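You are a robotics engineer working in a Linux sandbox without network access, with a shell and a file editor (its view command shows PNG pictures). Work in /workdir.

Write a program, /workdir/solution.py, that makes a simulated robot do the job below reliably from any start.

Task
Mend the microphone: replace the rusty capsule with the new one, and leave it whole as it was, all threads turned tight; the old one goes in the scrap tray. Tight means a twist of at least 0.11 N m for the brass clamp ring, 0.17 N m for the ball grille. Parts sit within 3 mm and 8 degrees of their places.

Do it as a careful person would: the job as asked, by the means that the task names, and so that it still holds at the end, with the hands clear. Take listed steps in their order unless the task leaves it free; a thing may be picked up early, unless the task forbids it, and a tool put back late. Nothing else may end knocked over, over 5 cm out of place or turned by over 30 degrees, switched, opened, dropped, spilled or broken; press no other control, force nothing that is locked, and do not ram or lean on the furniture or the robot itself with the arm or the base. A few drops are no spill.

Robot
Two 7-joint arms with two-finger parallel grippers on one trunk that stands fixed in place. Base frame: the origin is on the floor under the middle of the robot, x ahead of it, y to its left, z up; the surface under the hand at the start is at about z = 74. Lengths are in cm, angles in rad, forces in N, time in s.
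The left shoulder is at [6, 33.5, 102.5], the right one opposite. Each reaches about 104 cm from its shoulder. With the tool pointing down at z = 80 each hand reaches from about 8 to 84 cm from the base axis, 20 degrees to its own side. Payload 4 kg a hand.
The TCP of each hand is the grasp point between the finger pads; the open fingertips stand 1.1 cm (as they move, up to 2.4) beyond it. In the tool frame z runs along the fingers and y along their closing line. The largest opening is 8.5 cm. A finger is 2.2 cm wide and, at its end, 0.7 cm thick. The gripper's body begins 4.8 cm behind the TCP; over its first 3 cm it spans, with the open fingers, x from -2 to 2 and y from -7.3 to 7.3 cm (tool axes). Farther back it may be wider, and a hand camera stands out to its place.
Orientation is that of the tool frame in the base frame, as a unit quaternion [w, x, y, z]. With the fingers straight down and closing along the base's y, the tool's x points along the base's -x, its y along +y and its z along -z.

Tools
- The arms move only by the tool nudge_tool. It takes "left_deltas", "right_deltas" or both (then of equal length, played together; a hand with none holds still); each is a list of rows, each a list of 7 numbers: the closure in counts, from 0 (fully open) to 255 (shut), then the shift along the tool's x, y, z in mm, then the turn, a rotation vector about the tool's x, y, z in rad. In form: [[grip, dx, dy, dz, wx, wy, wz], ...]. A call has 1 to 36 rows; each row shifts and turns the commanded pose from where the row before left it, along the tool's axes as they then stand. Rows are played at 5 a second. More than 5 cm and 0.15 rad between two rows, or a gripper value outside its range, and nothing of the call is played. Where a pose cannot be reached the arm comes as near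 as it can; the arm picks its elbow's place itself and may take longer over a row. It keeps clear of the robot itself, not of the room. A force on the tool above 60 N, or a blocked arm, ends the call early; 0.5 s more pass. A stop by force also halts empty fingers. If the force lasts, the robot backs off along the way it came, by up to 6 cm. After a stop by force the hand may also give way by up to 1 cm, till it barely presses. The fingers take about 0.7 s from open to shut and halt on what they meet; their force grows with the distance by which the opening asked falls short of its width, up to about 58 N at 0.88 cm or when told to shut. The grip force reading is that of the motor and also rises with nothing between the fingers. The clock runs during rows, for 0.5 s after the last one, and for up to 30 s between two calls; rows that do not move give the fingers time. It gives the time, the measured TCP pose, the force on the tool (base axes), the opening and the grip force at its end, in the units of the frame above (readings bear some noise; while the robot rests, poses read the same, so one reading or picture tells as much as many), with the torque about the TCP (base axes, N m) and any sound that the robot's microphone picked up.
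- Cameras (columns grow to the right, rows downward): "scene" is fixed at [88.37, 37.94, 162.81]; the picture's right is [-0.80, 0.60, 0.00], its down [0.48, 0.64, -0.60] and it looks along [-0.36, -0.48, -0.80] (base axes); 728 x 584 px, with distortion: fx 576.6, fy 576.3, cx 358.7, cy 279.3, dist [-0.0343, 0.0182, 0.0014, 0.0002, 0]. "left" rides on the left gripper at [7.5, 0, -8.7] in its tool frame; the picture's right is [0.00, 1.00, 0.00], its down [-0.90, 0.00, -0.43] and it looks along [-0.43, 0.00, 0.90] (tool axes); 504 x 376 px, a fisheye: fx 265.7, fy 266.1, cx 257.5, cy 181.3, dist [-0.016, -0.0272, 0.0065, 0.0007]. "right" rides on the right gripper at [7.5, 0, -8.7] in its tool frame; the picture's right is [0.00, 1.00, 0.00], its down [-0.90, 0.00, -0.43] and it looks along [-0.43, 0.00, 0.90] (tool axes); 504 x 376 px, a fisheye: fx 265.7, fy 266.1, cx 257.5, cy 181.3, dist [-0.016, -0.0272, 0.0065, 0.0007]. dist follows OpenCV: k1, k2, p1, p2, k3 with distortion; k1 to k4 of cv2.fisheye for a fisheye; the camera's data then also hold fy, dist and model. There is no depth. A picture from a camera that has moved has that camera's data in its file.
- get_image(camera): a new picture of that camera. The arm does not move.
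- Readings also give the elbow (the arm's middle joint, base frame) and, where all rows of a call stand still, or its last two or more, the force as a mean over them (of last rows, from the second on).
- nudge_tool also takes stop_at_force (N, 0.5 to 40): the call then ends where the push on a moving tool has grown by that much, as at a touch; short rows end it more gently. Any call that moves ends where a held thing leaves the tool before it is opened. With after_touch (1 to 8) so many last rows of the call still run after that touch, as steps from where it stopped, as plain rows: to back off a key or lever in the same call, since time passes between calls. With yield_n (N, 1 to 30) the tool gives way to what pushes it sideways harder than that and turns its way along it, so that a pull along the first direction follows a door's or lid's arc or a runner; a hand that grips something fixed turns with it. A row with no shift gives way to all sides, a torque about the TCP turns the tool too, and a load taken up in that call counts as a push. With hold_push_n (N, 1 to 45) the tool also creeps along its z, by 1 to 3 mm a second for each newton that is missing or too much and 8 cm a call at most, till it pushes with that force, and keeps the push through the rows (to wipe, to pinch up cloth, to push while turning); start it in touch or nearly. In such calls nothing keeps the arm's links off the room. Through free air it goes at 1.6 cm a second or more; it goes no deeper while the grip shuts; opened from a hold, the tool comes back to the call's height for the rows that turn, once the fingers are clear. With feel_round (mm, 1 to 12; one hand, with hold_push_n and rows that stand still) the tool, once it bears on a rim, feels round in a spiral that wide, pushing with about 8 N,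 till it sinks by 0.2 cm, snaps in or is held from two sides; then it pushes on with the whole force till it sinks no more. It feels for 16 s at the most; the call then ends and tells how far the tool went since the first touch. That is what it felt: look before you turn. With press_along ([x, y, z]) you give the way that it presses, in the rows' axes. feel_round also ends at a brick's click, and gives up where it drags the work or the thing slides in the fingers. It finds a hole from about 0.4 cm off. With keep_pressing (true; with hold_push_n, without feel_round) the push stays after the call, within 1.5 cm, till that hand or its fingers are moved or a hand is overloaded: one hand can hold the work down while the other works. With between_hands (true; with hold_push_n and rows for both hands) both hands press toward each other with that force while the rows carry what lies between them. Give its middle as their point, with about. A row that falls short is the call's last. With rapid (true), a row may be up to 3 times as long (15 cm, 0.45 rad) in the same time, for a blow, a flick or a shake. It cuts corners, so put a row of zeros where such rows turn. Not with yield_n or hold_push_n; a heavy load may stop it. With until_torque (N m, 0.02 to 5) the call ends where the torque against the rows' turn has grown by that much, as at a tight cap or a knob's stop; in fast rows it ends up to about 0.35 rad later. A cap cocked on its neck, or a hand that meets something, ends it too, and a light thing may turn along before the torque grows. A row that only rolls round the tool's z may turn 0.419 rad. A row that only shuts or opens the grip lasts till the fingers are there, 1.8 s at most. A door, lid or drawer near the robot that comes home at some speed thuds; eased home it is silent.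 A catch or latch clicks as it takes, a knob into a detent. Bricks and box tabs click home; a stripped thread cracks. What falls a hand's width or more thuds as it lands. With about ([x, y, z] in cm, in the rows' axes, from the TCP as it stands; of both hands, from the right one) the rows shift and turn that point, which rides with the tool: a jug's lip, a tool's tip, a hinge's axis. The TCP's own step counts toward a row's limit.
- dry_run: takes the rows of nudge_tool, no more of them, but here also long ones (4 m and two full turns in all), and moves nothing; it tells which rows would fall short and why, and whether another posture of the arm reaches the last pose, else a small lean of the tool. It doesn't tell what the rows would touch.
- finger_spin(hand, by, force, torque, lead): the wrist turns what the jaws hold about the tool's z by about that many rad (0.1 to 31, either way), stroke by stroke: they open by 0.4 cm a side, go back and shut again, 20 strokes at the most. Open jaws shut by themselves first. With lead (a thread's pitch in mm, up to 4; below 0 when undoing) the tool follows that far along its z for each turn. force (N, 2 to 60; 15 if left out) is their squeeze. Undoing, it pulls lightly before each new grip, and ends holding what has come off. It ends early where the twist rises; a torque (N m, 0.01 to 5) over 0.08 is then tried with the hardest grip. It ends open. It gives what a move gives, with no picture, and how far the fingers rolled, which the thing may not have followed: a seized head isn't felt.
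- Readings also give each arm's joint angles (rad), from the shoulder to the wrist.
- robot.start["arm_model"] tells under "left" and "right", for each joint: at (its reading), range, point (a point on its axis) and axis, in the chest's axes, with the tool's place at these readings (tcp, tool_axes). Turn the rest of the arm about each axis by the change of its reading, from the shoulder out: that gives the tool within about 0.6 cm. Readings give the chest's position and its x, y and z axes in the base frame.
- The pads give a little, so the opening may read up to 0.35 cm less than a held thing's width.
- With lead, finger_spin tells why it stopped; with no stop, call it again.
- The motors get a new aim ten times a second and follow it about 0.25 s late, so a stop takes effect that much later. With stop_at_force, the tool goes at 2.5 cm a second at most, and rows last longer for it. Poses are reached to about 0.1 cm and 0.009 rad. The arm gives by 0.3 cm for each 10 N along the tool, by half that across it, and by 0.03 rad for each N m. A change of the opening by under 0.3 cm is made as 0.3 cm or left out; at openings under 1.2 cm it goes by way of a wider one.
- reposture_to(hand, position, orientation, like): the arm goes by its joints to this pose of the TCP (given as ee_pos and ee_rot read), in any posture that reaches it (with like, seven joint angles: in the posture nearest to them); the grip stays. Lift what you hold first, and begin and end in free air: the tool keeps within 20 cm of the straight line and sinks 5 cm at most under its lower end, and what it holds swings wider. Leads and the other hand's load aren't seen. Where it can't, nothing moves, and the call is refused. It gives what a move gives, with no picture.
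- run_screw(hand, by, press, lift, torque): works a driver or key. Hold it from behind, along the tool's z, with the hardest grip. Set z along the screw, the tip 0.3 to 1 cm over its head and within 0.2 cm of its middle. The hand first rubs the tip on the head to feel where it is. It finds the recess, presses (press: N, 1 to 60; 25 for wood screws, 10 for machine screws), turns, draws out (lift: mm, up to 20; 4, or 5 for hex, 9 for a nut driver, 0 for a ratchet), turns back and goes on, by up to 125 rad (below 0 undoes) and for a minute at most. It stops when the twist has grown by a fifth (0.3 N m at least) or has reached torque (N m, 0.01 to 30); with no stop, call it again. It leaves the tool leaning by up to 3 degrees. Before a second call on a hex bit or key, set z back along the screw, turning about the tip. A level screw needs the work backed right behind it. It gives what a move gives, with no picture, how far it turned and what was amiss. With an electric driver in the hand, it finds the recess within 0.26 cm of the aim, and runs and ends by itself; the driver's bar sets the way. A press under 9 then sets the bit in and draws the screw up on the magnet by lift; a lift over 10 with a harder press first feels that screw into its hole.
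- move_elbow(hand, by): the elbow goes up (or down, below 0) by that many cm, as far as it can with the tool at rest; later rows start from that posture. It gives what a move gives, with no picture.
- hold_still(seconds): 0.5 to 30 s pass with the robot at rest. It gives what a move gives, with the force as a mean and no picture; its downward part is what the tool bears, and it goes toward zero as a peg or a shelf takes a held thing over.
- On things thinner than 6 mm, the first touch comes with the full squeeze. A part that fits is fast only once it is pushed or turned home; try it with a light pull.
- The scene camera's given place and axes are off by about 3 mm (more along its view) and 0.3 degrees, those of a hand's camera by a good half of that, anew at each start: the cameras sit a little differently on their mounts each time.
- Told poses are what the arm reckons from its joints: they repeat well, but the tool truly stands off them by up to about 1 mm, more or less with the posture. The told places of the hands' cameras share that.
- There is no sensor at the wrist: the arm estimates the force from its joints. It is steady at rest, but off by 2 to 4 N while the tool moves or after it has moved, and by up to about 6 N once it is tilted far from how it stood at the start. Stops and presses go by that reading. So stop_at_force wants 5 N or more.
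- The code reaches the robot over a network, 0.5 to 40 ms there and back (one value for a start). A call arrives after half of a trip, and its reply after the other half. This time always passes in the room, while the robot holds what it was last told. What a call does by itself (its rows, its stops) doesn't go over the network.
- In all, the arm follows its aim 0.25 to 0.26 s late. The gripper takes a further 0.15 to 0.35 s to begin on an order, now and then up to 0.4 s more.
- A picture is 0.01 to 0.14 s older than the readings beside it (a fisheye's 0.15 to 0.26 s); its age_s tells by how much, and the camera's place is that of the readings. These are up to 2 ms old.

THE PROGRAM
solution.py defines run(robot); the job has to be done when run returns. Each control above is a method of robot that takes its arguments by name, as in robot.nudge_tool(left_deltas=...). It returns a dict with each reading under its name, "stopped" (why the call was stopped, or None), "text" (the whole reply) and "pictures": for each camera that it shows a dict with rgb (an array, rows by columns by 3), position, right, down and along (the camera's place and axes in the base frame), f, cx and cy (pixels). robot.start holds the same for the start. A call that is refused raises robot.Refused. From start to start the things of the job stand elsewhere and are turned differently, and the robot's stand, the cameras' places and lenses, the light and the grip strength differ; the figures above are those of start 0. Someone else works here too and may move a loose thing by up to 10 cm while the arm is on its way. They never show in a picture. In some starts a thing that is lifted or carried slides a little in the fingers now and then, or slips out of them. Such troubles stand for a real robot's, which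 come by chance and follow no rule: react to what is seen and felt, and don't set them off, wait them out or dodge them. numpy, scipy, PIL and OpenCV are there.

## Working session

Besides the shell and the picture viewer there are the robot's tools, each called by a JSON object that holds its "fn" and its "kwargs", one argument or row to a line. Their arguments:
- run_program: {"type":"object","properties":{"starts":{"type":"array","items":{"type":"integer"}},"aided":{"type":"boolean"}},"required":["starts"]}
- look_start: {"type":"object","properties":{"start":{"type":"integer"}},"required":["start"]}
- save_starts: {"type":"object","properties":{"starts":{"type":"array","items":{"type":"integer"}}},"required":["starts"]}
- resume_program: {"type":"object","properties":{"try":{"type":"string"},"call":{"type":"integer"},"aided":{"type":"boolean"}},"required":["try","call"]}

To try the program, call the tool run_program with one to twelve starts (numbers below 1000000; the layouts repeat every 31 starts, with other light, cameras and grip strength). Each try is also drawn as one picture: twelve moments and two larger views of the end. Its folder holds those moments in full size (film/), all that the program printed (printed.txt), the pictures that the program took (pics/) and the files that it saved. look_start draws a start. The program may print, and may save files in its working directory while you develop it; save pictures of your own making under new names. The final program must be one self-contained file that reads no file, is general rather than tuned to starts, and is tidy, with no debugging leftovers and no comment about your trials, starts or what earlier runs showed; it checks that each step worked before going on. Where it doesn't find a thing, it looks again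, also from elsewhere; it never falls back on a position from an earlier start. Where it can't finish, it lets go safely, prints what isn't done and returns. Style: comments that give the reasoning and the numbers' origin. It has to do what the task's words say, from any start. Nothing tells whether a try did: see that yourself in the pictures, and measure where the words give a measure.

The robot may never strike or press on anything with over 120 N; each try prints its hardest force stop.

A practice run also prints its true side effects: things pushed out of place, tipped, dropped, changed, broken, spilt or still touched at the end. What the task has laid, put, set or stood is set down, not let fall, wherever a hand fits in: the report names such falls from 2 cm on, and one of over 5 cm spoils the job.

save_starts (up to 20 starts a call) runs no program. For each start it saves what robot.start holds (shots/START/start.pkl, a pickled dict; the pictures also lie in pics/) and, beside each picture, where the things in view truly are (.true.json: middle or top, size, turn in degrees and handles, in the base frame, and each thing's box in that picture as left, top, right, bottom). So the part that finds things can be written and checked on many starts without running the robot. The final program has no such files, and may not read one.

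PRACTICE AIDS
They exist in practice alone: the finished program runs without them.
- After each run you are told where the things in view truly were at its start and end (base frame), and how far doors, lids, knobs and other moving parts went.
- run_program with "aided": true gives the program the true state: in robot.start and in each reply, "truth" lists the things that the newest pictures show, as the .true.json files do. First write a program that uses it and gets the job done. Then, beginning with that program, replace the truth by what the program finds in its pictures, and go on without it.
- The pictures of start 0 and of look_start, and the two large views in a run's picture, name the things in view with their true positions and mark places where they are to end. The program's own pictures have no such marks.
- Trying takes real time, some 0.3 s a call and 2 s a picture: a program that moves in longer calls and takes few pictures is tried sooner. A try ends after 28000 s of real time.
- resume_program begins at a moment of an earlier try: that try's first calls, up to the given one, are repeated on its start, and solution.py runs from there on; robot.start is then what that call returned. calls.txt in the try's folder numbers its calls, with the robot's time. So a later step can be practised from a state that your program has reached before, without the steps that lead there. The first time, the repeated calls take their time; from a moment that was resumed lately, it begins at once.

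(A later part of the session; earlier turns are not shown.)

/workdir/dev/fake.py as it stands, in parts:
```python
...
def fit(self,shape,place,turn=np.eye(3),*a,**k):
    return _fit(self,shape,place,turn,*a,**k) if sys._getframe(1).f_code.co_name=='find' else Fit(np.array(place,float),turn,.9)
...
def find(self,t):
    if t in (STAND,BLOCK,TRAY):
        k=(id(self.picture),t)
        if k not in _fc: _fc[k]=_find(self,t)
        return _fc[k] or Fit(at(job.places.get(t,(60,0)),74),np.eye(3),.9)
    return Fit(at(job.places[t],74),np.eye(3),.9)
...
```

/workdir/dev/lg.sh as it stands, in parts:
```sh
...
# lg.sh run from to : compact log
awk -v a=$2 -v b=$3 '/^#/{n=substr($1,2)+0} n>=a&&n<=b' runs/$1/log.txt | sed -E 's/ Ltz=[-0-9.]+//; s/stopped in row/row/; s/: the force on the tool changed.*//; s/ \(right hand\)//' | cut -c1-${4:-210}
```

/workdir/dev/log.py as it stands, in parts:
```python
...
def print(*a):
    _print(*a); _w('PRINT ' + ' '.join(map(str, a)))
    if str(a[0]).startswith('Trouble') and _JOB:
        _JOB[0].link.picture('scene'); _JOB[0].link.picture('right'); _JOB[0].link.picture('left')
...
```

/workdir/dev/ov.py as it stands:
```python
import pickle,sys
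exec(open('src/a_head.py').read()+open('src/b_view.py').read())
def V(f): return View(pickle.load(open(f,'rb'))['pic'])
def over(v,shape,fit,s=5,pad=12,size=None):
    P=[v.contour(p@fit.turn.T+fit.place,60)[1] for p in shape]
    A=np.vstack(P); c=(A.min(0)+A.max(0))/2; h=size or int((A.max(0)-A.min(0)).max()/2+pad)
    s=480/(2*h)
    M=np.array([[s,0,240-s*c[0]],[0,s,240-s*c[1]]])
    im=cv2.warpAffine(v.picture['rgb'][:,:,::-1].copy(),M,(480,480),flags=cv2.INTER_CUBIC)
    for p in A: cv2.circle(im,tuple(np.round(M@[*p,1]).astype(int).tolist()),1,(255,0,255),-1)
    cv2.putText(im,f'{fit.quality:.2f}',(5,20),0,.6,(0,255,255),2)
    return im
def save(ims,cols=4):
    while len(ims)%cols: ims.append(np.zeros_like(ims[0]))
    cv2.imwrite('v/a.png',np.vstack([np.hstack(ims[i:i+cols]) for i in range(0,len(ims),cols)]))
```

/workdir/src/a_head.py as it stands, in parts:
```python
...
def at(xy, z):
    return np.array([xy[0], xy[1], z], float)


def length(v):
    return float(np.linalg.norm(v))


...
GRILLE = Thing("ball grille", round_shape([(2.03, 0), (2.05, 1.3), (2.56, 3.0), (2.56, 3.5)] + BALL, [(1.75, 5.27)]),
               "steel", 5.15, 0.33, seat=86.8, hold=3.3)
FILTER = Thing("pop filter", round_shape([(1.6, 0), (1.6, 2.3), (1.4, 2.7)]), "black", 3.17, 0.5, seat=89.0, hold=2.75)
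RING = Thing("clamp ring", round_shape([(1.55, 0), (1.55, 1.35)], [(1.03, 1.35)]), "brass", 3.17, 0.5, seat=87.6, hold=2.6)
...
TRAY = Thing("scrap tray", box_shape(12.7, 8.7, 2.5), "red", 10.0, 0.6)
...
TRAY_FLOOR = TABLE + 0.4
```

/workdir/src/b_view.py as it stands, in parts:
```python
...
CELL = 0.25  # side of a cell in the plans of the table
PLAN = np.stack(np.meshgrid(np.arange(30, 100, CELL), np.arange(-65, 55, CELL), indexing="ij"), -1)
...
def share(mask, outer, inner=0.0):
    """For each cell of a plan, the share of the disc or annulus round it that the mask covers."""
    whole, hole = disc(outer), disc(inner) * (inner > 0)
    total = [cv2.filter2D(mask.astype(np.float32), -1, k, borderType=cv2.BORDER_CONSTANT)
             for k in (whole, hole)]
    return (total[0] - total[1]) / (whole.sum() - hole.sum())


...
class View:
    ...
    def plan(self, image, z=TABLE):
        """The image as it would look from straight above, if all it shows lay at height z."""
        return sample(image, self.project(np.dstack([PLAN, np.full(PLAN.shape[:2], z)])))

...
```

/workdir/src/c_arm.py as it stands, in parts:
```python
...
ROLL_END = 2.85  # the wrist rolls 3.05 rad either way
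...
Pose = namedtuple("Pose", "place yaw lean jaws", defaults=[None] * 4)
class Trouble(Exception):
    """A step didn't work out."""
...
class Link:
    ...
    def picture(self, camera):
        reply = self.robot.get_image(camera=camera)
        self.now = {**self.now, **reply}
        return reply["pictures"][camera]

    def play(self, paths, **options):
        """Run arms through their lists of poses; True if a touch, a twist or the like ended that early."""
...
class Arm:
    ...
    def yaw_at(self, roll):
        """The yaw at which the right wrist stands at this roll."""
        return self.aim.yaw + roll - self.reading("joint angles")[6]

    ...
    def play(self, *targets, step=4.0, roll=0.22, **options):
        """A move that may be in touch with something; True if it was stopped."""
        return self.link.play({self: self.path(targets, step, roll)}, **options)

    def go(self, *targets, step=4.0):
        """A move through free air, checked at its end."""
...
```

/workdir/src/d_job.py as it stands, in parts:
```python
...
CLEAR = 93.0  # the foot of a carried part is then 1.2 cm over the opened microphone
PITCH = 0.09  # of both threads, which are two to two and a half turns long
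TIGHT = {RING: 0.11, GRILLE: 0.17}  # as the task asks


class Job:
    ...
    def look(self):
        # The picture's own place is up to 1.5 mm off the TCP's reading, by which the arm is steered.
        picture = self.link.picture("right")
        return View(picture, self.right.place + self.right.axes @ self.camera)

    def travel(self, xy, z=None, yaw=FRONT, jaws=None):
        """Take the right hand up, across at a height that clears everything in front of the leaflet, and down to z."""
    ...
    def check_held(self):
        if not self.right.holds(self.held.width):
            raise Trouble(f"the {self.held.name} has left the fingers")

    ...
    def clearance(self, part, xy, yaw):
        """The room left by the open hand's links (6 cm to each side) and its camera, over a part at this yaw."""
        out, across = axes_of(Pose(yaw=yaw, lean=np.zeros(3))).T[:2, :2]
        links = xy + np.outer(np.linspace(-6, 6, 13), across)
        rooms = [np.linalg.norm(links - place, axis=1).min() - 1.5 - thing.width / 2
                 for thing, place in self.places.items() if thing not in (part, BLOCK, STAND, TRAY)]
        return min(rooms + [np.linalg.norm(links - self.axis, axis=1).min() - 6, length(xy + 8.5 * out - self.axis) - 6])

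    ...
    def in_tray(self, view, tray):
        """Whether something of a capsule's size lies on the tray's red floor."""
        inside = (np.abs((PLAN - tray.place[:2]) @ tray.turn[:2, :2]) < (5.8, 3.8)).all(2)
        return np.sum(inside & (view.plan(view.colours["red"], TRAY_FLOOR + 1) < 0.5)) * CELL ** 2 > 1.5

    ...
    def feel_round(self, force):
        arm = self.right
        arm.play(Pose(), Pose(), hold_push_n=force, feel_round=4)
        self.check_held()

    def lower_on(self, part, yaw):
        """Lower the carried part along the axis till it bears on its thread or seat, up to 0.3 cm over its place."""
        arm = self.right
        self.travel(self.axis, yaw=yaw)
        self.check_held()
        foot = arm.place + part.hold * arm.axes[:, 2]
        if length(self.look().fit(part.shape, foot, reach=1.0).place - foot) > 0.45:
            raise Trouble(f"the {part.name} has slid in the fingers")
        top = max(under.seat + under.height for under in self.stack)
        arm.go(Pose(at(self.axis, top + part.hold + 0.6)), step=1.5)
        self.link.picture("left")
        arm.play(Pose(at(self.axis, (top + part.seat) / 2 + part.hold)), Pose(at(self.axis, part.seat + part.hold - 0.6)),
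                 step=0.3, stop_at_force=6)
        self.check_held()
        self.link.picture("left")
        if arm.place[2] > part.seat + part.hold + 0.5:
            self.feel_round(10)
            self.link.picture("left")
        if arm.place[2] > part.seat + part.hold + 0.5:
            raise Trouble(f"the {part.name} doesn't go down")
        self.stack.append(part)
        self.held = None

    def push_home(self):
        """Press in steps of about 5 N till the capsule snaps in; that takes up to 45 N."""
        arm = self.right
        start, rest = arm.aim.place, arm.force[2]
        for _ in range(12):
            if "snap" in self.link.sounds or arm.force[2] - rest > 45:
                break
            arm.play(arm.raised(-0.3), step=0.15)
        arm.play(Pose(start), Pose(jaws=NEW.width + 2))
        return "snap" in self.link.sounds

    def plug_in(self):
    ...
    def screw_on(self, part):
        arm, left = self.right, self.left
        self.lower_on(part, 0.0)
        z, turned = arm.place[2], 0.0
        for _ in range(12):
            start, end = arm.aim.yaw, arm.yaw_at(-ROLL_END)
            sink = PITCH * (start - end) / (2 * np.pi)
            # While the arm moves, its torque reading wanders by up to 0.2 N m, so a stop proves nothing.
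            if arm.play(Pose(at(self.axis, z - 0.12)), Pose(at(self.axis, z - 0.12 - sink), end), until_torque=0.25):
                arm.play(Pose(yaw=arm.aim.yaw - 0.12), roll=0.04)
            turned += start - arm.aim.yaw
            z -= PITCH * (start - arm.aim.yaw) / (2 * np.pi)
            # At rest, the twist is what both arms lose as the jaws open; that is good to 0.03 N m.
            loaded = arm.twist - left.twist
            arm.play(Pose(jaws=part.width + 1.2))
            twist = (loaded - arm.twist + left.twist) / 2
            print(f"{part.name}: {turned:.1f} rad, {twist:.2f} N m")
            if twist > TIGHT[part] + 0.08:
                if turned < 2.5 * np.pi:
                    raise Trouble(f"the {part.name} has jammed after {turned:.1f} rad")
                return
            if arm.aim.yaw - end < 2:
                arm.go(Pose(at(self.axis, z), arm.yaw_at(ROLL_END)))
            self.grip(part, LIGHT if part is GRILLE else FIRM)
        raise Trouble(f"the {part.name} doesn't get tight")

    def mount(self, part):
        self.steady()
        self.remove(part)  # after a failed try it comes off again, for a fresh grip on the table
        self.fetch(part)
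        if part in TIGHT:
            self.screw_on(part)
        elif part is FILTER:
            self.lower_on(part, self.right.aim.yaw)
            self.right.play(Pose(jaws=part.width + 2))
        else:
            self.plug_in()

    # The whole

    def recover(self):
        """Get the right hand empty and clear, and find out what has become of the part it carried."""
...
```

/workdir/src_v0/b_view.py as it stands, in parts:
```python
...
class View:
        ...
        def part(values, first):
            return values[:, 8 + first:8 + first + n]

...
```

View /workdir/runs/024_start43/film.png

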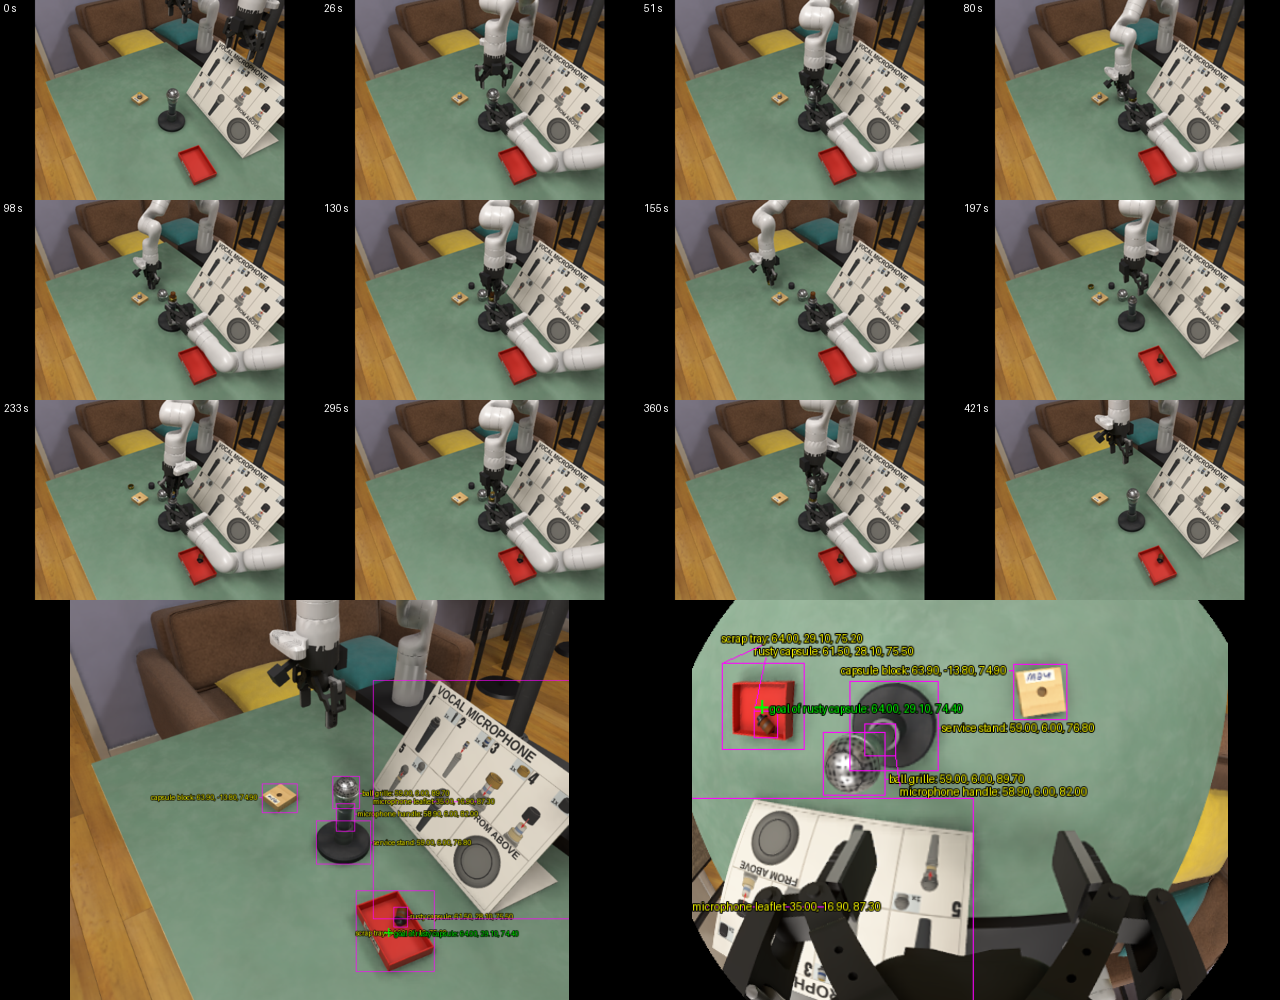

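```bash
cd /workdir && ls runs | tr '\n' ' '; for r in 023_start2 023_start21 023_start40; do echo $r; grep -E "screw_on|PRINT clamp" runs/$r/log.txt | grep -v "lower_on\|grip:\|fit " | sed -E 's/ mount:[a-z]+\/screw_on:[a-z]+//; s/stopped in row/row/; s/: the torque grew.*one//; s/N\[[^ ]* //; s/\[[-0-9.,]+\]y/ /g' | cut -c1-200; done
```

```text
003_start0 004_start0 005_start0 006_start0 007_start0 008_start0 009_start0 010_start0 011_start0 012_start0 013_start0 014_start0 015_start0 016_start0 017_start0 018_start0 019_start0 020_start0 020_start1 020_start2 020_start3 020_start4 020_start5 020_start6 020_start7 021_start0 022_start0 022_start2 022_start21 022_start9 023_start2 023_start21 023_start40 023_start43 024_start43 023_start2
#132 t=270.7 (48) R p=[64.07,0.83,90.31] j7=-2.52 f=[-0.3,3.0,-0.1] tz=-0.1 w=3.15 ff=34.5 Lz=83.38 Lfz=-2.5 Ltz=0.09 TRUTH R 63t0 H 90t0
#133 t=271.8 (7) R p=[64.1,0.84,90.24] j7=-2.52 f=[0.0,1.3,1.8] tz=-0.07 w=4.37 ff=0.1 Lz=83.38 Lfz=-2.5 Ltz=0.1 TRUTH R 63t0
PRINT clamp ring: 5.4 rad, -0.01 N m
#134 t=277.5 (33) R p=[64.13,0.78,90.23] j7=2.44 f=[-1.3,2.2,-1.4] tz=-0.1 w=4.37 ff=0.1 Lz=83.38 Lfz=-2.4 Ltz=0.08
#136 t=285.6 (37) R p=[64.05,0.82,90.14] j7=-2.57 f=[0.6,2.1,0.2] tz=0.04 w=3.09 ff=33.6 Lz=83.38 Lfz=-2.9 Ltz=0.09 TRUTH R 120t0
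#137 t=286.9 (7) R p=[64.04,0.83,90.14] j7=-2.57 f=[-0.4,1.9,-0.1] tz=0.01 w=4.41 ff=0.0 Lz=83.38 Lfz=-3.0 Ltz=0.11 TRUTH H 90t0
PRINT clamp ring: 10.7 rad, 0.03 N m
#138 t=292.7 (21) R p=[64.12,0.78,90.19] j7=2.48 f=[0.2,1.0,0.9] tz=-0.07 w=4.41 ff=0.1 Lz=83.38 Lfz=-2.9 Ltz=0.1
#140 t=300.7 (34) R p=[64.0,0.83,90.11] j7=-2.47 f=[-0.6,0.9,1.2] tz=-0.02 w=3.09 ff=34.2 Lz=83.35 Lfz=-3.4 Ltz=0.35 TRUTH R -3t0 H 76t0
#141 t=301.8 (5) R p=[64.0,0.83,90.11] j7=-2.47 f=[0.0,1.0,1.0] tz=-0.06 w=4.41 ff=0.1 Lz=83.36 Lfz=-3.4 Ltz=0.43 TRUTH R -3t0
PRINT clamp ring: 16.0 rad, 0.06 N m
#142 t=307.6 (18) R p=[64.05,0.83,90.08] j7=2.57 f=[-0.8,3.3,-0.9] tz=-0.02 w=4.41 ff=0.1 Lz=83.36 Lfz=-3.3 Ltz=0.46
#144 t=310.4 (5) R p=[64.01,0.85,90.02] j7=2.39 f=[0.8,0.5,0.5] tz=-0.23 w=3.13 ff=34.3 Lz=83.36 Lfz=-4.0 Ltz=0.49 STOP row 4 (right hand) TRUTH R 3t0 H 75t0
#145 t=311.5 (7) R p=[63.96,0.87,90.02] j7=2.29 f=[1.4,1.5,0.0] tz=0.2 w=3.13 ff=34.6 Lz=83.35 Lfz=-3.8 Ltz=0.12 TRUTH R -3t0
#146 t=312.6 (6) R p=[63.96,0.87,90.01] j7=2.28 f=[0.3,0.5,-2.2] tz=0.0 w=4.37 ff=0.0 Lz=83.34 Lfz=-3.9 Ltz=0.37 TRUTH R -3t0 H 75t0
PRINT clamp ring: 16.3 rad, 0.23 N m
023_start21
#147 t=296.5 (17) R p=[63.89,6.02,90.46] j7=1.44 f=[2.1,-0.3,-0.3] tz=0.21 w=3.08 ff=23.7 Lz=83.24 Lfz=-3.3 Ltz=-0.11 STOP row 8 (right hand) TRUTH R -34t0 H 91t0
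#148 t=297.7 (6) R p=[63.9,6.01,90.46] j7=1.32 f=[1.2,-0.1,-0.3] tz=0.18 w=3.08 ff=23.9 Lz=83.23 Lfz=-3.2 Ltz=-0.14 TRUTH R -40t0
#149 t=298.6 (3) R p=[63.9,6.02,90.47] j7=1.32 f=[1.0,-0.2,-0.4] tz=0.17 w=4.4 ff=0.1 Lz=83.23 Lfz=-3.3 Ltz=-0.13
PRINT clamp ring: 1.2 rad, 0.01 N m
#151 t=302.6 (12) R p=[63.9,5.99,90.45] j7=0.56 f=[0.8,-0.1,1.8] tz=-0.02 w=3.04 ff=24.2 Lz=83.23 Lfz=-3.8 Ltz=0.1 STOP row 6 (right hand) TRUTH R -85t0 H 91t0
#152 t=303.8 (6) R p=[63.89,5.99,90.45] j7=0.45 f=[0.8,1.0,-0.3] tz=0.23 w=3.04 ff=23.6 Lz=83.23 Lfz=-3.6 Ltz=0.04 TRUTH R -92t0
#153 t=304.9 (3) R p=[63.89,5.99,90.45] j7=0.45 f=[0.7,0.6,-0.3] tz=0.22 w=4.4 ff=0.0 Lz=83.23 Lfz=-3.5 Ltz=0.07
PRINT clamp ring: 2.1 rad, 0.02 N m
#155 t=308.1 (7) R p=[63.88,6.04,90.45] j7=0.06 f=[1.2,-0.4,0.4] tz=0.12 w=3.04 ff=23.9 Lz=83.23 Lfz=-3.1 Ltz=0.08 STOP row 5 (right hand) TRUTH R -114t0 H 91t0
#156 t=309.3 (5) R p=[63.88,6.02,90.45] j7=-0.06 f=[0.1,-1.1,-0.3] tz=-0.02 w=3.04 ff=23.4 Lz=83.23 Lfz=-3.0 Ltz=0.03 TRUTH R -121t0 H 91t0
#157 t=310.4 (4) R p=[63.88,6.02,90.45] j7=-0.06 f=[0.0,-0.9,-0.2] tz=-0.02 w=4.4 ff=0.0 Lz=83.23 Lfz=-3.1 Ltz=0.06 TRUTH R -121t0
PRINT clamp ring: 2.6 rad, 0.01 N m
#159 t=315.7 (29) R p=[63.9,6.02,90.41] j7=-2.72 f=[2.4,-0.1,3.8] tz=0.23 w=3.04 ff=23.8 Lz=83.23 Lfz=-3.0 Ltz=0.06 TRUTH R 79t0
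#160 t=316.9 (6) R p=[63.93,6.02,90.27] j7=-2.73 f=[1.6,0.5,0.5] tz=0.16 w=4.4 ff=0.1 Lz=83.23 Lfz=-2.5 Ltz=-0.11
PRINT clamp ring: 5.4 rad, -0.05 N m
#161 t=323.0 (23) R p=[63.84,6.07,90.23] j7=2.61 f=[0.6,-0.6,0.8] tz=0.19 w=4.4 ff=0.1 Lz=83.23 Lfz=-2.2 Ltz=-0.1
#163 t=331.2 (39) R p=[63.91,5.99,90.18] j7=-2.60 f=[1.0,-1.2,1.0] tz=0.13 w=3.12 ff=31.5 Lz=83.23 Lfz=-2.2 Ltz=0.13 TRUTH R 126t0
#164 t=332.3 (5) R p=[63.91,6.0,90.18] j7=-2.60 f=[0.5,0.3,1.2] tz=0.13 w=4.36 ff=0.0 Lz=83.23 Lfz=-2.2 Ltz=0.06 TRUTH R 126t0 H 91t0
PRINT clamp ring: 10.9 rad, -0.04 N m
#165 t=338.2 (19) R p=[63.9,5.96,90.17] j7=2.61 f=[1.6,0.0,1.7] tz=-0.06 w=4.36 ff=0.0 Lz=83.23 Lfz=-2.0 Ltz=0.06
#167 t=344.0 (19) R p=[63.87,6.04,90.17] j7=1.13 f=[0.9,0.4,0.1] tz=0.07 w=3.08 ff=22.9 Lz=83.24 Lfz=-1.6 Ltz=0.18 STOP row 9 (right hand) TRUTH R 38t0
#168 t=345.1 (6) R p=[63.87,6.05,90.17] j7=1.03 f=[1.7,-0.3,0.7] tz=0.33 w=3.08 ff=23.2 Lz=83.24 Lfz=-1.9 Ltz=-0.1 TRUTH R 32t0 H 90t0
#169 t=346.2 (4) R p=[63.87,6.05,90.17] j7=1.02 f=[1.5,-0.2,0.6] tz=0.15 w=4.4 ff=0.1 Lz=83.24 Lfz=-1.7 Ltz=0.05 TRUTH H 91t0
PRINT clamp ring: 12.5 rad, 0.17 N m
#171 t=351.4 (15) R p=[63.88,6.04,90.17] j7=-0.72 f=[0.5,0.2,1.4] tz=0.14 w=3.12 ff=25.4 Lz=83.24 Lfz=-1.7 Ltz=0.25 STOP row 10 (right hand) TRUTH R 27t0 H 90t0
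#172 t=352.5 (7) R p=[63.89,6.04,90.16] j7=-0.82 f=[0.7,0.4,0.7] tz=0.38 w=3.16 ff=26.3 Lz=83.24 Lfz=-2.6 Ltz=-0.11 TRUTH R 26t1 H 89t1
#173 t=353.6 (4) R p=[63.92,6.01,90.17] j7=-0.83 f=[0.2,0.1,0.1] tz=0.08 w=4.36 ff=0.1 Lz=83.24 Lfz=-2.8 Ltz=0.19 TRUTH R 26t1 H 90t1
PRINT clamp ring: 14.4 rad, 0.30 N m
023_start40
#139 t=276.4 (53) R p=[69.09,-14.02,90.29] j7=-2.48 f=[-0.3,0.4,-1.2] tz=0.13 w=3.17 ff=39.1 Lz=83.28 Lfz=-2.4 Ltz=-0.24 TRUTH R 61t0
#140 t=277.5 (7) R p=[69.11,-14.09,90.29] j7=-2.48 f=[-1.0,-0.2,-0.6] tz=0.14 w=4.36 ff=0.0 Lz=83.28 Lfz=-2.3 Ltz=-0.24
PRINT clamp ring: 5.5 rad, -0.01 N m
#141 t=283.2 (29) R p=[69.09,-14.1,90.22] j7=2.50 f=[-0.1,1.1,-0.9] tz=0.06 w=4.36 ff=0.0 Lz=83.28 Lfz=-2.4 Ltz=-0.24
#143 t=289.0 (22) R p=[69.11,-14.01,90.23] j7=-0.19 f=[-2.0,-0.6,0.7] tz=0.12 w=3.17 ff=43.8 Lz=83.28 Lfz=-2.5 Ltz=-0.21 STOP row 16 (right hand) TRUTH R -104t0
#144 t=290.1 (7) R p=[69.1,-14.01,90.22] j7=-0.30 f=[-1.1,0.1,-0.4] tz=0.11 w=3.17 ff=43.7 Lz=83.28 Lfz=-2.5 Ltz=-0.24 TRUTH R -111t0
#145 t=291.3 (4) R p=[69.1,-14.01,90.22] j7=-0.30 f=[-1.1,-0.1,-0.5] tz=0.07 w=4.36 ff=0.1 Lz=83.28 Lfz=-2.5 Ltz=-0.21
PRINT clamp ring: 8.5 rad, 0.03 N m
#147 t=295.7 (13) R p=[69.08,-14.04,90.2] j7=-2.68 f=[-0.2,-0.3,-1.5] tz=0.17 w=3.17 ff=43.6 Lz=83.28 Lfz=-2.3 Ltz=-0.24 TRUTH R 103t0
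#148 t=297.0 (6) R p=[69.08,-14.04,90.19] j7=-2.68 f=[-1.5,-0.3,-1.4] tz=0.16 w=4.32 ff=0.0 Lz=83.28 Lfz=-2.6 Ltz=-0.19 TRUTH R 103t0
PRINT clamp ring: 11.1 rad, 0.03 N m
#149 t=302.7 (21) R p=[69.13,-14.06,90.09] j7=2.48 f=[-2.2,0.7,0.4] tz=0.06 w=4.32 ff=0.1 Lz=83.28 Lfz=-2.5 Ltz=-0.19
#151 t=305.1 (5) R p=[69.14,-14.01,90.16] j7=2.35 f=[-2.7,-0.1,0.5] tz=0.1 w=3.11 ff=42.4 Lz=83.28 Lfz=-2.0 Ltz=-0.19 STOP row 3 (right hand) TRUTH R 95t0
#152 t=306.3 (4) R p=[69.13,-14.02,90.16] j7=2.24 f=[-2.2,1.9,0.0] tz=0.19 w=3.11 ff=42.6 Lz=83.28 Lfz=-1.9 Ltz=-0.22 TRUTH R 89t0
#153 t=307.4 (3) R p=[69.13,-14.02,90.17] j7=2.24 f=[-2.0,1.7,0.0] tz=0.16 w=4.39 ff=0.0 Lz=83.28 Lfz=-2.0 Ltz=-0.21
PRINT clamp ring: 11.3 rad, 0.02 N m
#155 t=313.0 (19) R p=[69.09,-13.97,90.16] j7=0.38 f=[-1.5,1.1,-0.3] tz=0.09 w=3.08 ff=38.6 Lz=83.27 Lfz=-2.2 Ltz=-0.11 STOP row 11 (right hand) TRUTH R 14t0 H 90t0
#156 t=314.1 (5) R p=[69.08,-13.93,90.16] j7=0.28 f=[-2.2,0.6,-0.8] tz=0.63 w=3.11 ff=40.7 Lz=83.27 Lfz=-2.0 Ltz=-0.75 TRUTH R 13t0 H 89t0
#157 t=315.2 (4) R p=[69.08,-13.94,90.15] j7=0.27 f=[-2.0,0.6,-1.0] tz=0.15 w=4.32 ff=0.0 Lz=83.27 Lfz=-1.7 Ltz=-0.19 TRUTH R 14t0 H 90t0
PRINT clamp ring: 13.4 rad, 0.52 N m
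```

```bash
cd /workdir && grep -h "PIC right scrap" runs/023_start*/log.txt | cut -c1-100; sed -n '/^#14[0-5] /p' runs/023_start2/log.txt | cut -c1-330
```

```text
#76 PIC right scrap/find_tray/search O[64.5,22.3,95.0]y93t24
#78 PIC right scrap/find_tray 
#80 PIC right scrap/set_down:capsule 
#84 PIC right scrap/search 
#81 PIC right scrap/find_tray/search O[60.2,30.5,94.9]y96t30
#83 PIC right scrap/find_tray 
#85 PIC right scrap/set_down:capsule 
#89 PIC right scrap/search 
#76 PIC right scrap/find_tray/search O[66.7,4.0,94.7]y91t5
#78 PIC right scrap/find_tray 
#80 PIC right scrap/set_down:capsule 
#84 PIC right scrap/search 
#79 PIC right scrap/find_tray/search O[59.7,29.7,95.0]y94t29
#81 PIC right scrap/find_tray 
#83 PIC right scrap/set_down:capsule 
#87 PIC right scrap/search 
#140 t=300.7 (34) mount:ring/screw_on:ring R p=[64.0,0.83,90.11] j7=-2.47 f=[-0.6,0.9,1.2] tz=-0.02 w=3.09 ff=34.2 Lz=83.35 Lfz=-3.4 Ltz=0.35 TRUTH N[64.0,1.0,89.3]y48t0 R[64.0,1.0,88.3]y-3t0 H[64.0,1.0,82.0]y76t0
#141 t=301.8 (5) mount:ring/screw_on:ring R p=[64.0,0.83,90.11] j7=-2.47 f=[0.0,1.0,1.0] tz=-0.06 w=4.41 ff=0.1 Lz=83.36 Lfz=-3.4 Ltz=0.43 TRUTH N[64.0,1.1,89.3]y48t0 R[64.0,1.1,88.3]y-3t0
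#142 t=307.6 (18) mount:ring/screw_on:ring R p=[64.05,0.83,90.08] j7=2.57 f=[-0.8,3.3,-0.9] tz=-0.02 w=4.41 ff=0.1 Lz=83.36 Lfz=-3.3 Ltz=0.46
#143 t=309.2 (7) mount:ring/screw_on:ring/grip:ring R p=[64.08,0.87,90.04] j7=2.56 f=[0.6,1.8,-0.7] tz=-0.01 w=3.13 ff=34.1 Lz=83.36 Lfz=-3.6 Ltz=0.37 TRUTH N[64.0,1.0,89.3]y48t0 R[64.0,1.0,88.3]y-3t0
#144 t=310.4 (5) mount:ring/screw_on:ring R p=[64.01,0.85,90.02] j7=2.39 f=[0.8,0.5,0.5] tz=-0.23 w=3.13 ff=34.3 Lz=83.36 Lfz=-4.0 Ltz=0.49 STOP stopped in row 4 (right hand): the torque grew by the amount asked; the commanded pose is now the measured one TRUTH R[64.0,1.0,88.3]y3t0 H[64.0,1.0,82.0]y75t0
#145 t=311.5 (7) mount:ring/screw_on:ring R p=[63.96,0.87,90.02] j7=2.29 f=[1.4,1.5,0.0] tz=0.2 w=3.13 ff=34.6 Lz=83.35 Lfz=-3.8 Ltz=0.12 TRUTH N[64.0,1.0,89.3]y47t0 R[64.0,1.0,88.3]y-3t0
```

```bash
cd /workdir && cat > /tmp/t.py <<'E'
exec(open('dev/ov.py').read())
ims=[]
for f in ['023_start2/p084','023_start21/p089','023_start40/p084','023_start43/p087']:
    v=V(f'runs/{f}.pkl'); im=v.picture['rgb'][:,:,::-1].copy()
    m=im.copy(); m[v.colours['red']>0]=(0,0,255); m[v.colours['rust']>0]=(0,255,255); m[v.colours['black']>0]=(255,0,0)
    ims+= [im,m]
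save(ims,4)
E
python3 /tmp/t.py
```

```text
(no output)
```

View /workdir/v/a.png

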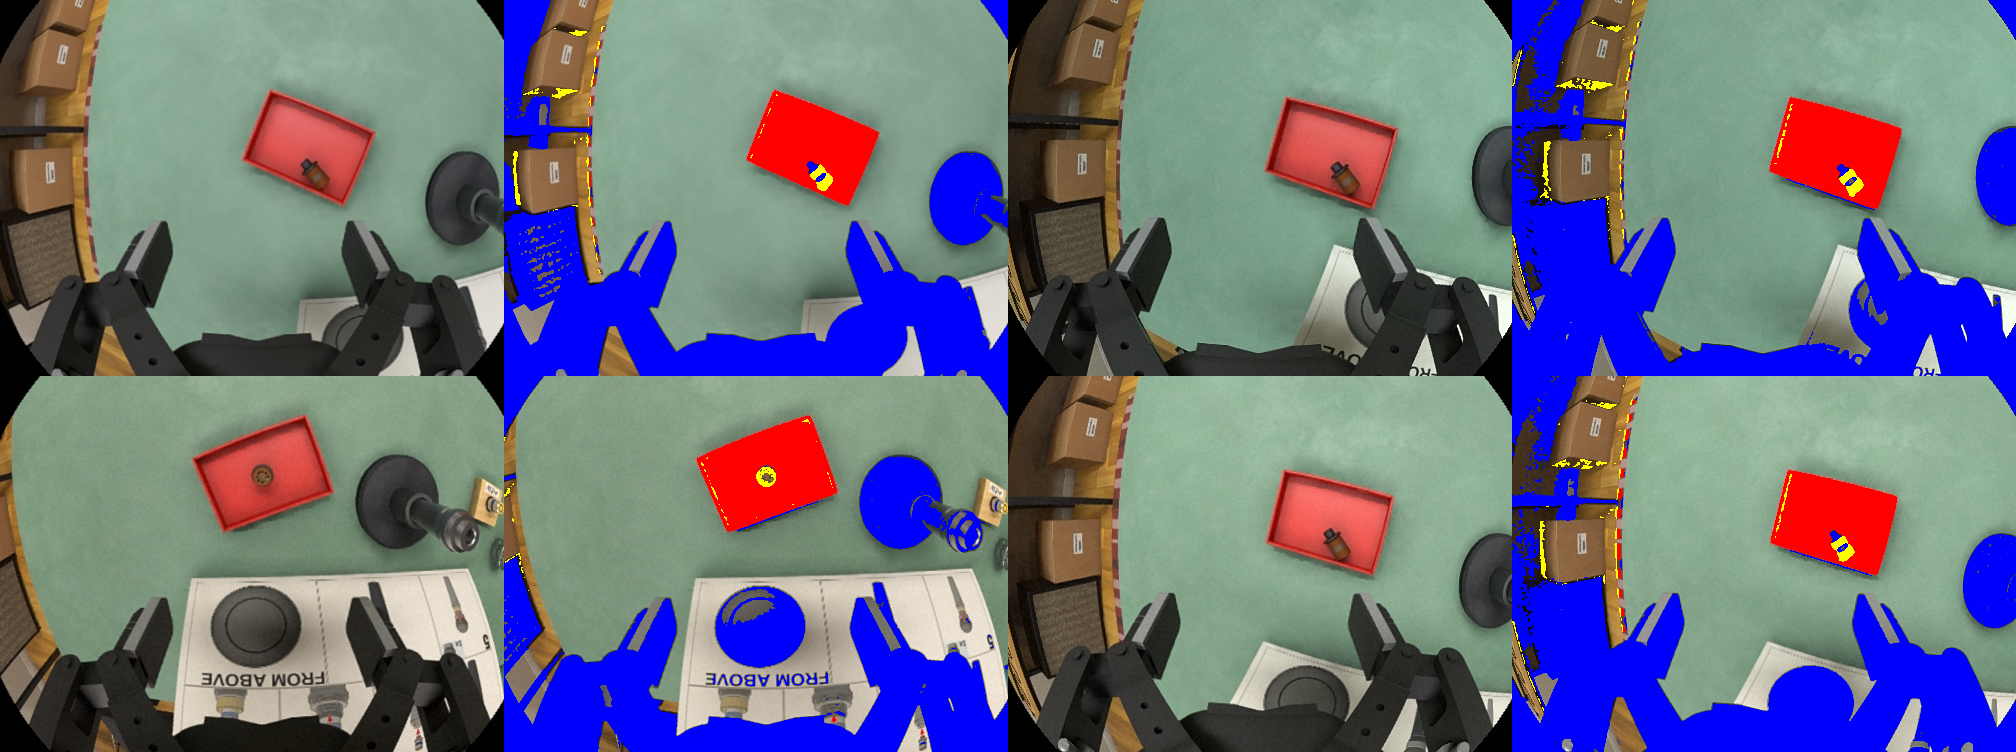

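```bash
cd /workdir && python3 - <<'E'
p='src/d_job.py'; s=open(p).read()
def rep(a,b):
    global s
    assert s.count(a)==1,a
    s=s.replace(a,b)
rep('''        """Whether something of a capsule's size lies on the tray's red floor."""
        inside = (np.abs((PLAN - tray.place[:2]) @ tray.turn[:2, :2]) < (5.8, 3.8)).all(2)
        return np.sum(inside & (view.plan(view.colours["red"], TRAY_FLOOR + 1) < 0.5)) * CELL ** 2 > 1.5''',
'''        """Whether rust shows inside the tray's walls; standing or lying, the capsule covers 2 to 4 square cm."""
        inside = (np.abs((PLAN - tray.place[:2]) @ tray.turn[:2, :2]) < (6.0, 4.0)).all(2)
        rust = view.plan(view.colours["rust"], TRAY_FLOOR + 1) > 0.5
        return share(inside & rust, 1.0).max() > 0.35''')
rep('''        self.link.picture("left")
        arm.play(Pose(at(self.axis, (top + part.seat) / 2 + part.hold)), Pose(at(self.axis, part.seat + part.hold - 0.6)),
                 step=0.3, stop_at_force=6)
        self.check_held()
        self.link.picture("left")
        if arm.place[2] > part.seat + part.hold + 0.5:
            self.feel_round(10)
            self.link.picture("left")
        if arm.place[2] > part.seat + part.hold + 0.5:
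            raise Trouble(f"the {part.name} doesn't go down")
''','''        home = part.seat + part.hold
        # The squashed filter springs back as it meets the capsule, and that is felt as a touch.
        for _ in range(1 + (part is FILTER)):
            if arm.place[2] > home + 0.5:
                arm.play(Pose(at(self.axis, (arm.place[2] + home) / 2)), Pose(at(self.axis, home - 0.6)), step=0.3, stop_at_force=6)
                self.check_held()
        if arm.place[2] > home + 0.5:
            self.link.picture("left")
            self.feel_round(10)
        if arm.place[2] > home + 0.5:
            raise Trouble(f"the {part.name} doesn't go down")
''')
rep('''        for _ in range(12):
            start, end = arm.aim.yaw, arm.yaw_at(-ROLL_END)
            sink = PITCH * (start - end) / (2 * np.pi)
            # While the arm moves, its torque reading wanders by up to 0.2 N m, so a stop proves nothing.
            if arm.play(Pose(at(self.axis, z - 0.12)), Pose(at(self.axis, z - 0.12 - sink), end), until_torque=0.25):
                arm.play(Pose(yaw=arm.aim.yaw - 0.12), roll=0.04)
''','''        while turned < THREAD[part] + 3 * np.pi:
            # Near the thread's end the strokes are short and slow, so that the handle can't be spun in the left hand.
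            free = THREAD[part] - turned
            start = arm.aim.yaw
            end = max(arm.yaw_at(-ROLL_END), start - max(free, 0.6))
            sink = PITCH * (start - end) / (2 * np.pi)
            # While the arm moves, its torque reading wanders by up to 0.25 N m, so a stop proves nothing;
            # after one the hand also swings back a little, and has to take up the twist again.
            if arm.play(Pose(at(self.axis, z - 0.12)), Pose(at(self.axis, z - 0.12 - sink), end),
                        roll=0.22 if free > 0.6 else 0.1, until_torque=0.45 if free > 0.6 else 0.3):
                arm.play(Pose(yaw=arm.aim.yaw - 0.12), roll=0.04)
''')
rep('''            if arm.aim.yaw - end < 2:
                arm.go(Pose(at(self.axis, z), arm.yaw_at(ROLL_END)))
''','''            if arm.aim.yaw - arm.yaw_at(-ROLL_END) < 0.7:
                back = min(arm.yaw_at(ROLL_END), arm.aim.yaw + max(0, THREAD[part] - turned) + 2.5)
                arm.go(Pose(at(self.axis, z), back))
''')
rep('''PITCH = 0.09  # of both threads, which are two to two and a half turns long
''','''PITCH = 0.09  # of both threads
THREAD = {RING: 12.0, GRILLE: 15.0}  # their free run: a little under two, and two and a half turns
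''')
rep('''        return min(rooms + [np.linalg.norm(links - self.axis, axis=1).min() - 6, length(xy + 8.5 * out - self.axis) - 6])''',
'''        rooms += [np.linalg.norm(links - self.axis, axis=1).min() - 6, length(xy + 8.5 * out - self.axis) - 6]
        return min(rooms + [links[:, 0].min() - (self.axis[0] - 12)])  # at their height the leaflet is 12 cm behind, or more''')
rep('''        else:
            self.plug_in()
''','''        else:
            self.plug_in()
        self.travel(self.axis, yaw=self.right.aim.yaw)
        self.look().fit(part.shape, at(self.axis, part.seat), reach=0.5)
''')
open(p,'w').write(s)
E
cat > /tmp/t.py <<'E'
exec(open('dev/ov.py').read()+open('src/c_arm.py').read()+open('src/d_job.py').read())
for f in ['023_start2/p084','023_start21/p089','023_start40/p084','023_start43/p087','023_start2/p076','023_start21/p081','023_start40/p076','023_start43/p079']:
    view=V(f'runs/{f}.pkl'); tray=view.find(TRAY)
    inside = (np.abs((PLAN - tray.place[:2]) @ tray.turn[:2, :2]) < (6.0, 4.0)).all(2)
    rust = view.plan(view.colours["rust"], TRAY_FLOOR + 1) > 0.5
    print(f,share(inside & rust, 1.0).max())
E
python3 /tmp/t.py; ./mk.sh dev/log.py && timeout 600 python3 dev/fake.py 12 2>&1 | tail -22; timeout 600 python3 dev/fake.py 9 2>&1 | tail -3
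```

```text
023_start2/p084 0.75510204
023_start21/p089 0.75510204
023_start40/p084 0.59183675
023_start43/p087 0.6938776
023_start2/p076 0.0
023_start21/p081 0.0
023_start40/p076 0.0
023_start43/p079 0.06122449
clamp ring: 5.3 rad, 0.00 N m
clamp ring: 11.0 rad, 0.00 N m
clamp ring: 12.0 rad, 0.00 N m
clamp ring: 12.6 rad, 0.00 N m
clamp ring: 13.1 rad, 0.40 N m
ball grille: 5.3 rad, 0.00 N m
ball grille: 11.0 rad, 0.00 N m
ball grille: 13.2 rad, 0.40 N m
The microphone is mended.
ok 147 calls 40 pictures 367 s
ball grille: 13.2 rad, 0.40 N m
The microphone is mended.
ok 145 calls 40 pictures 375 s
```

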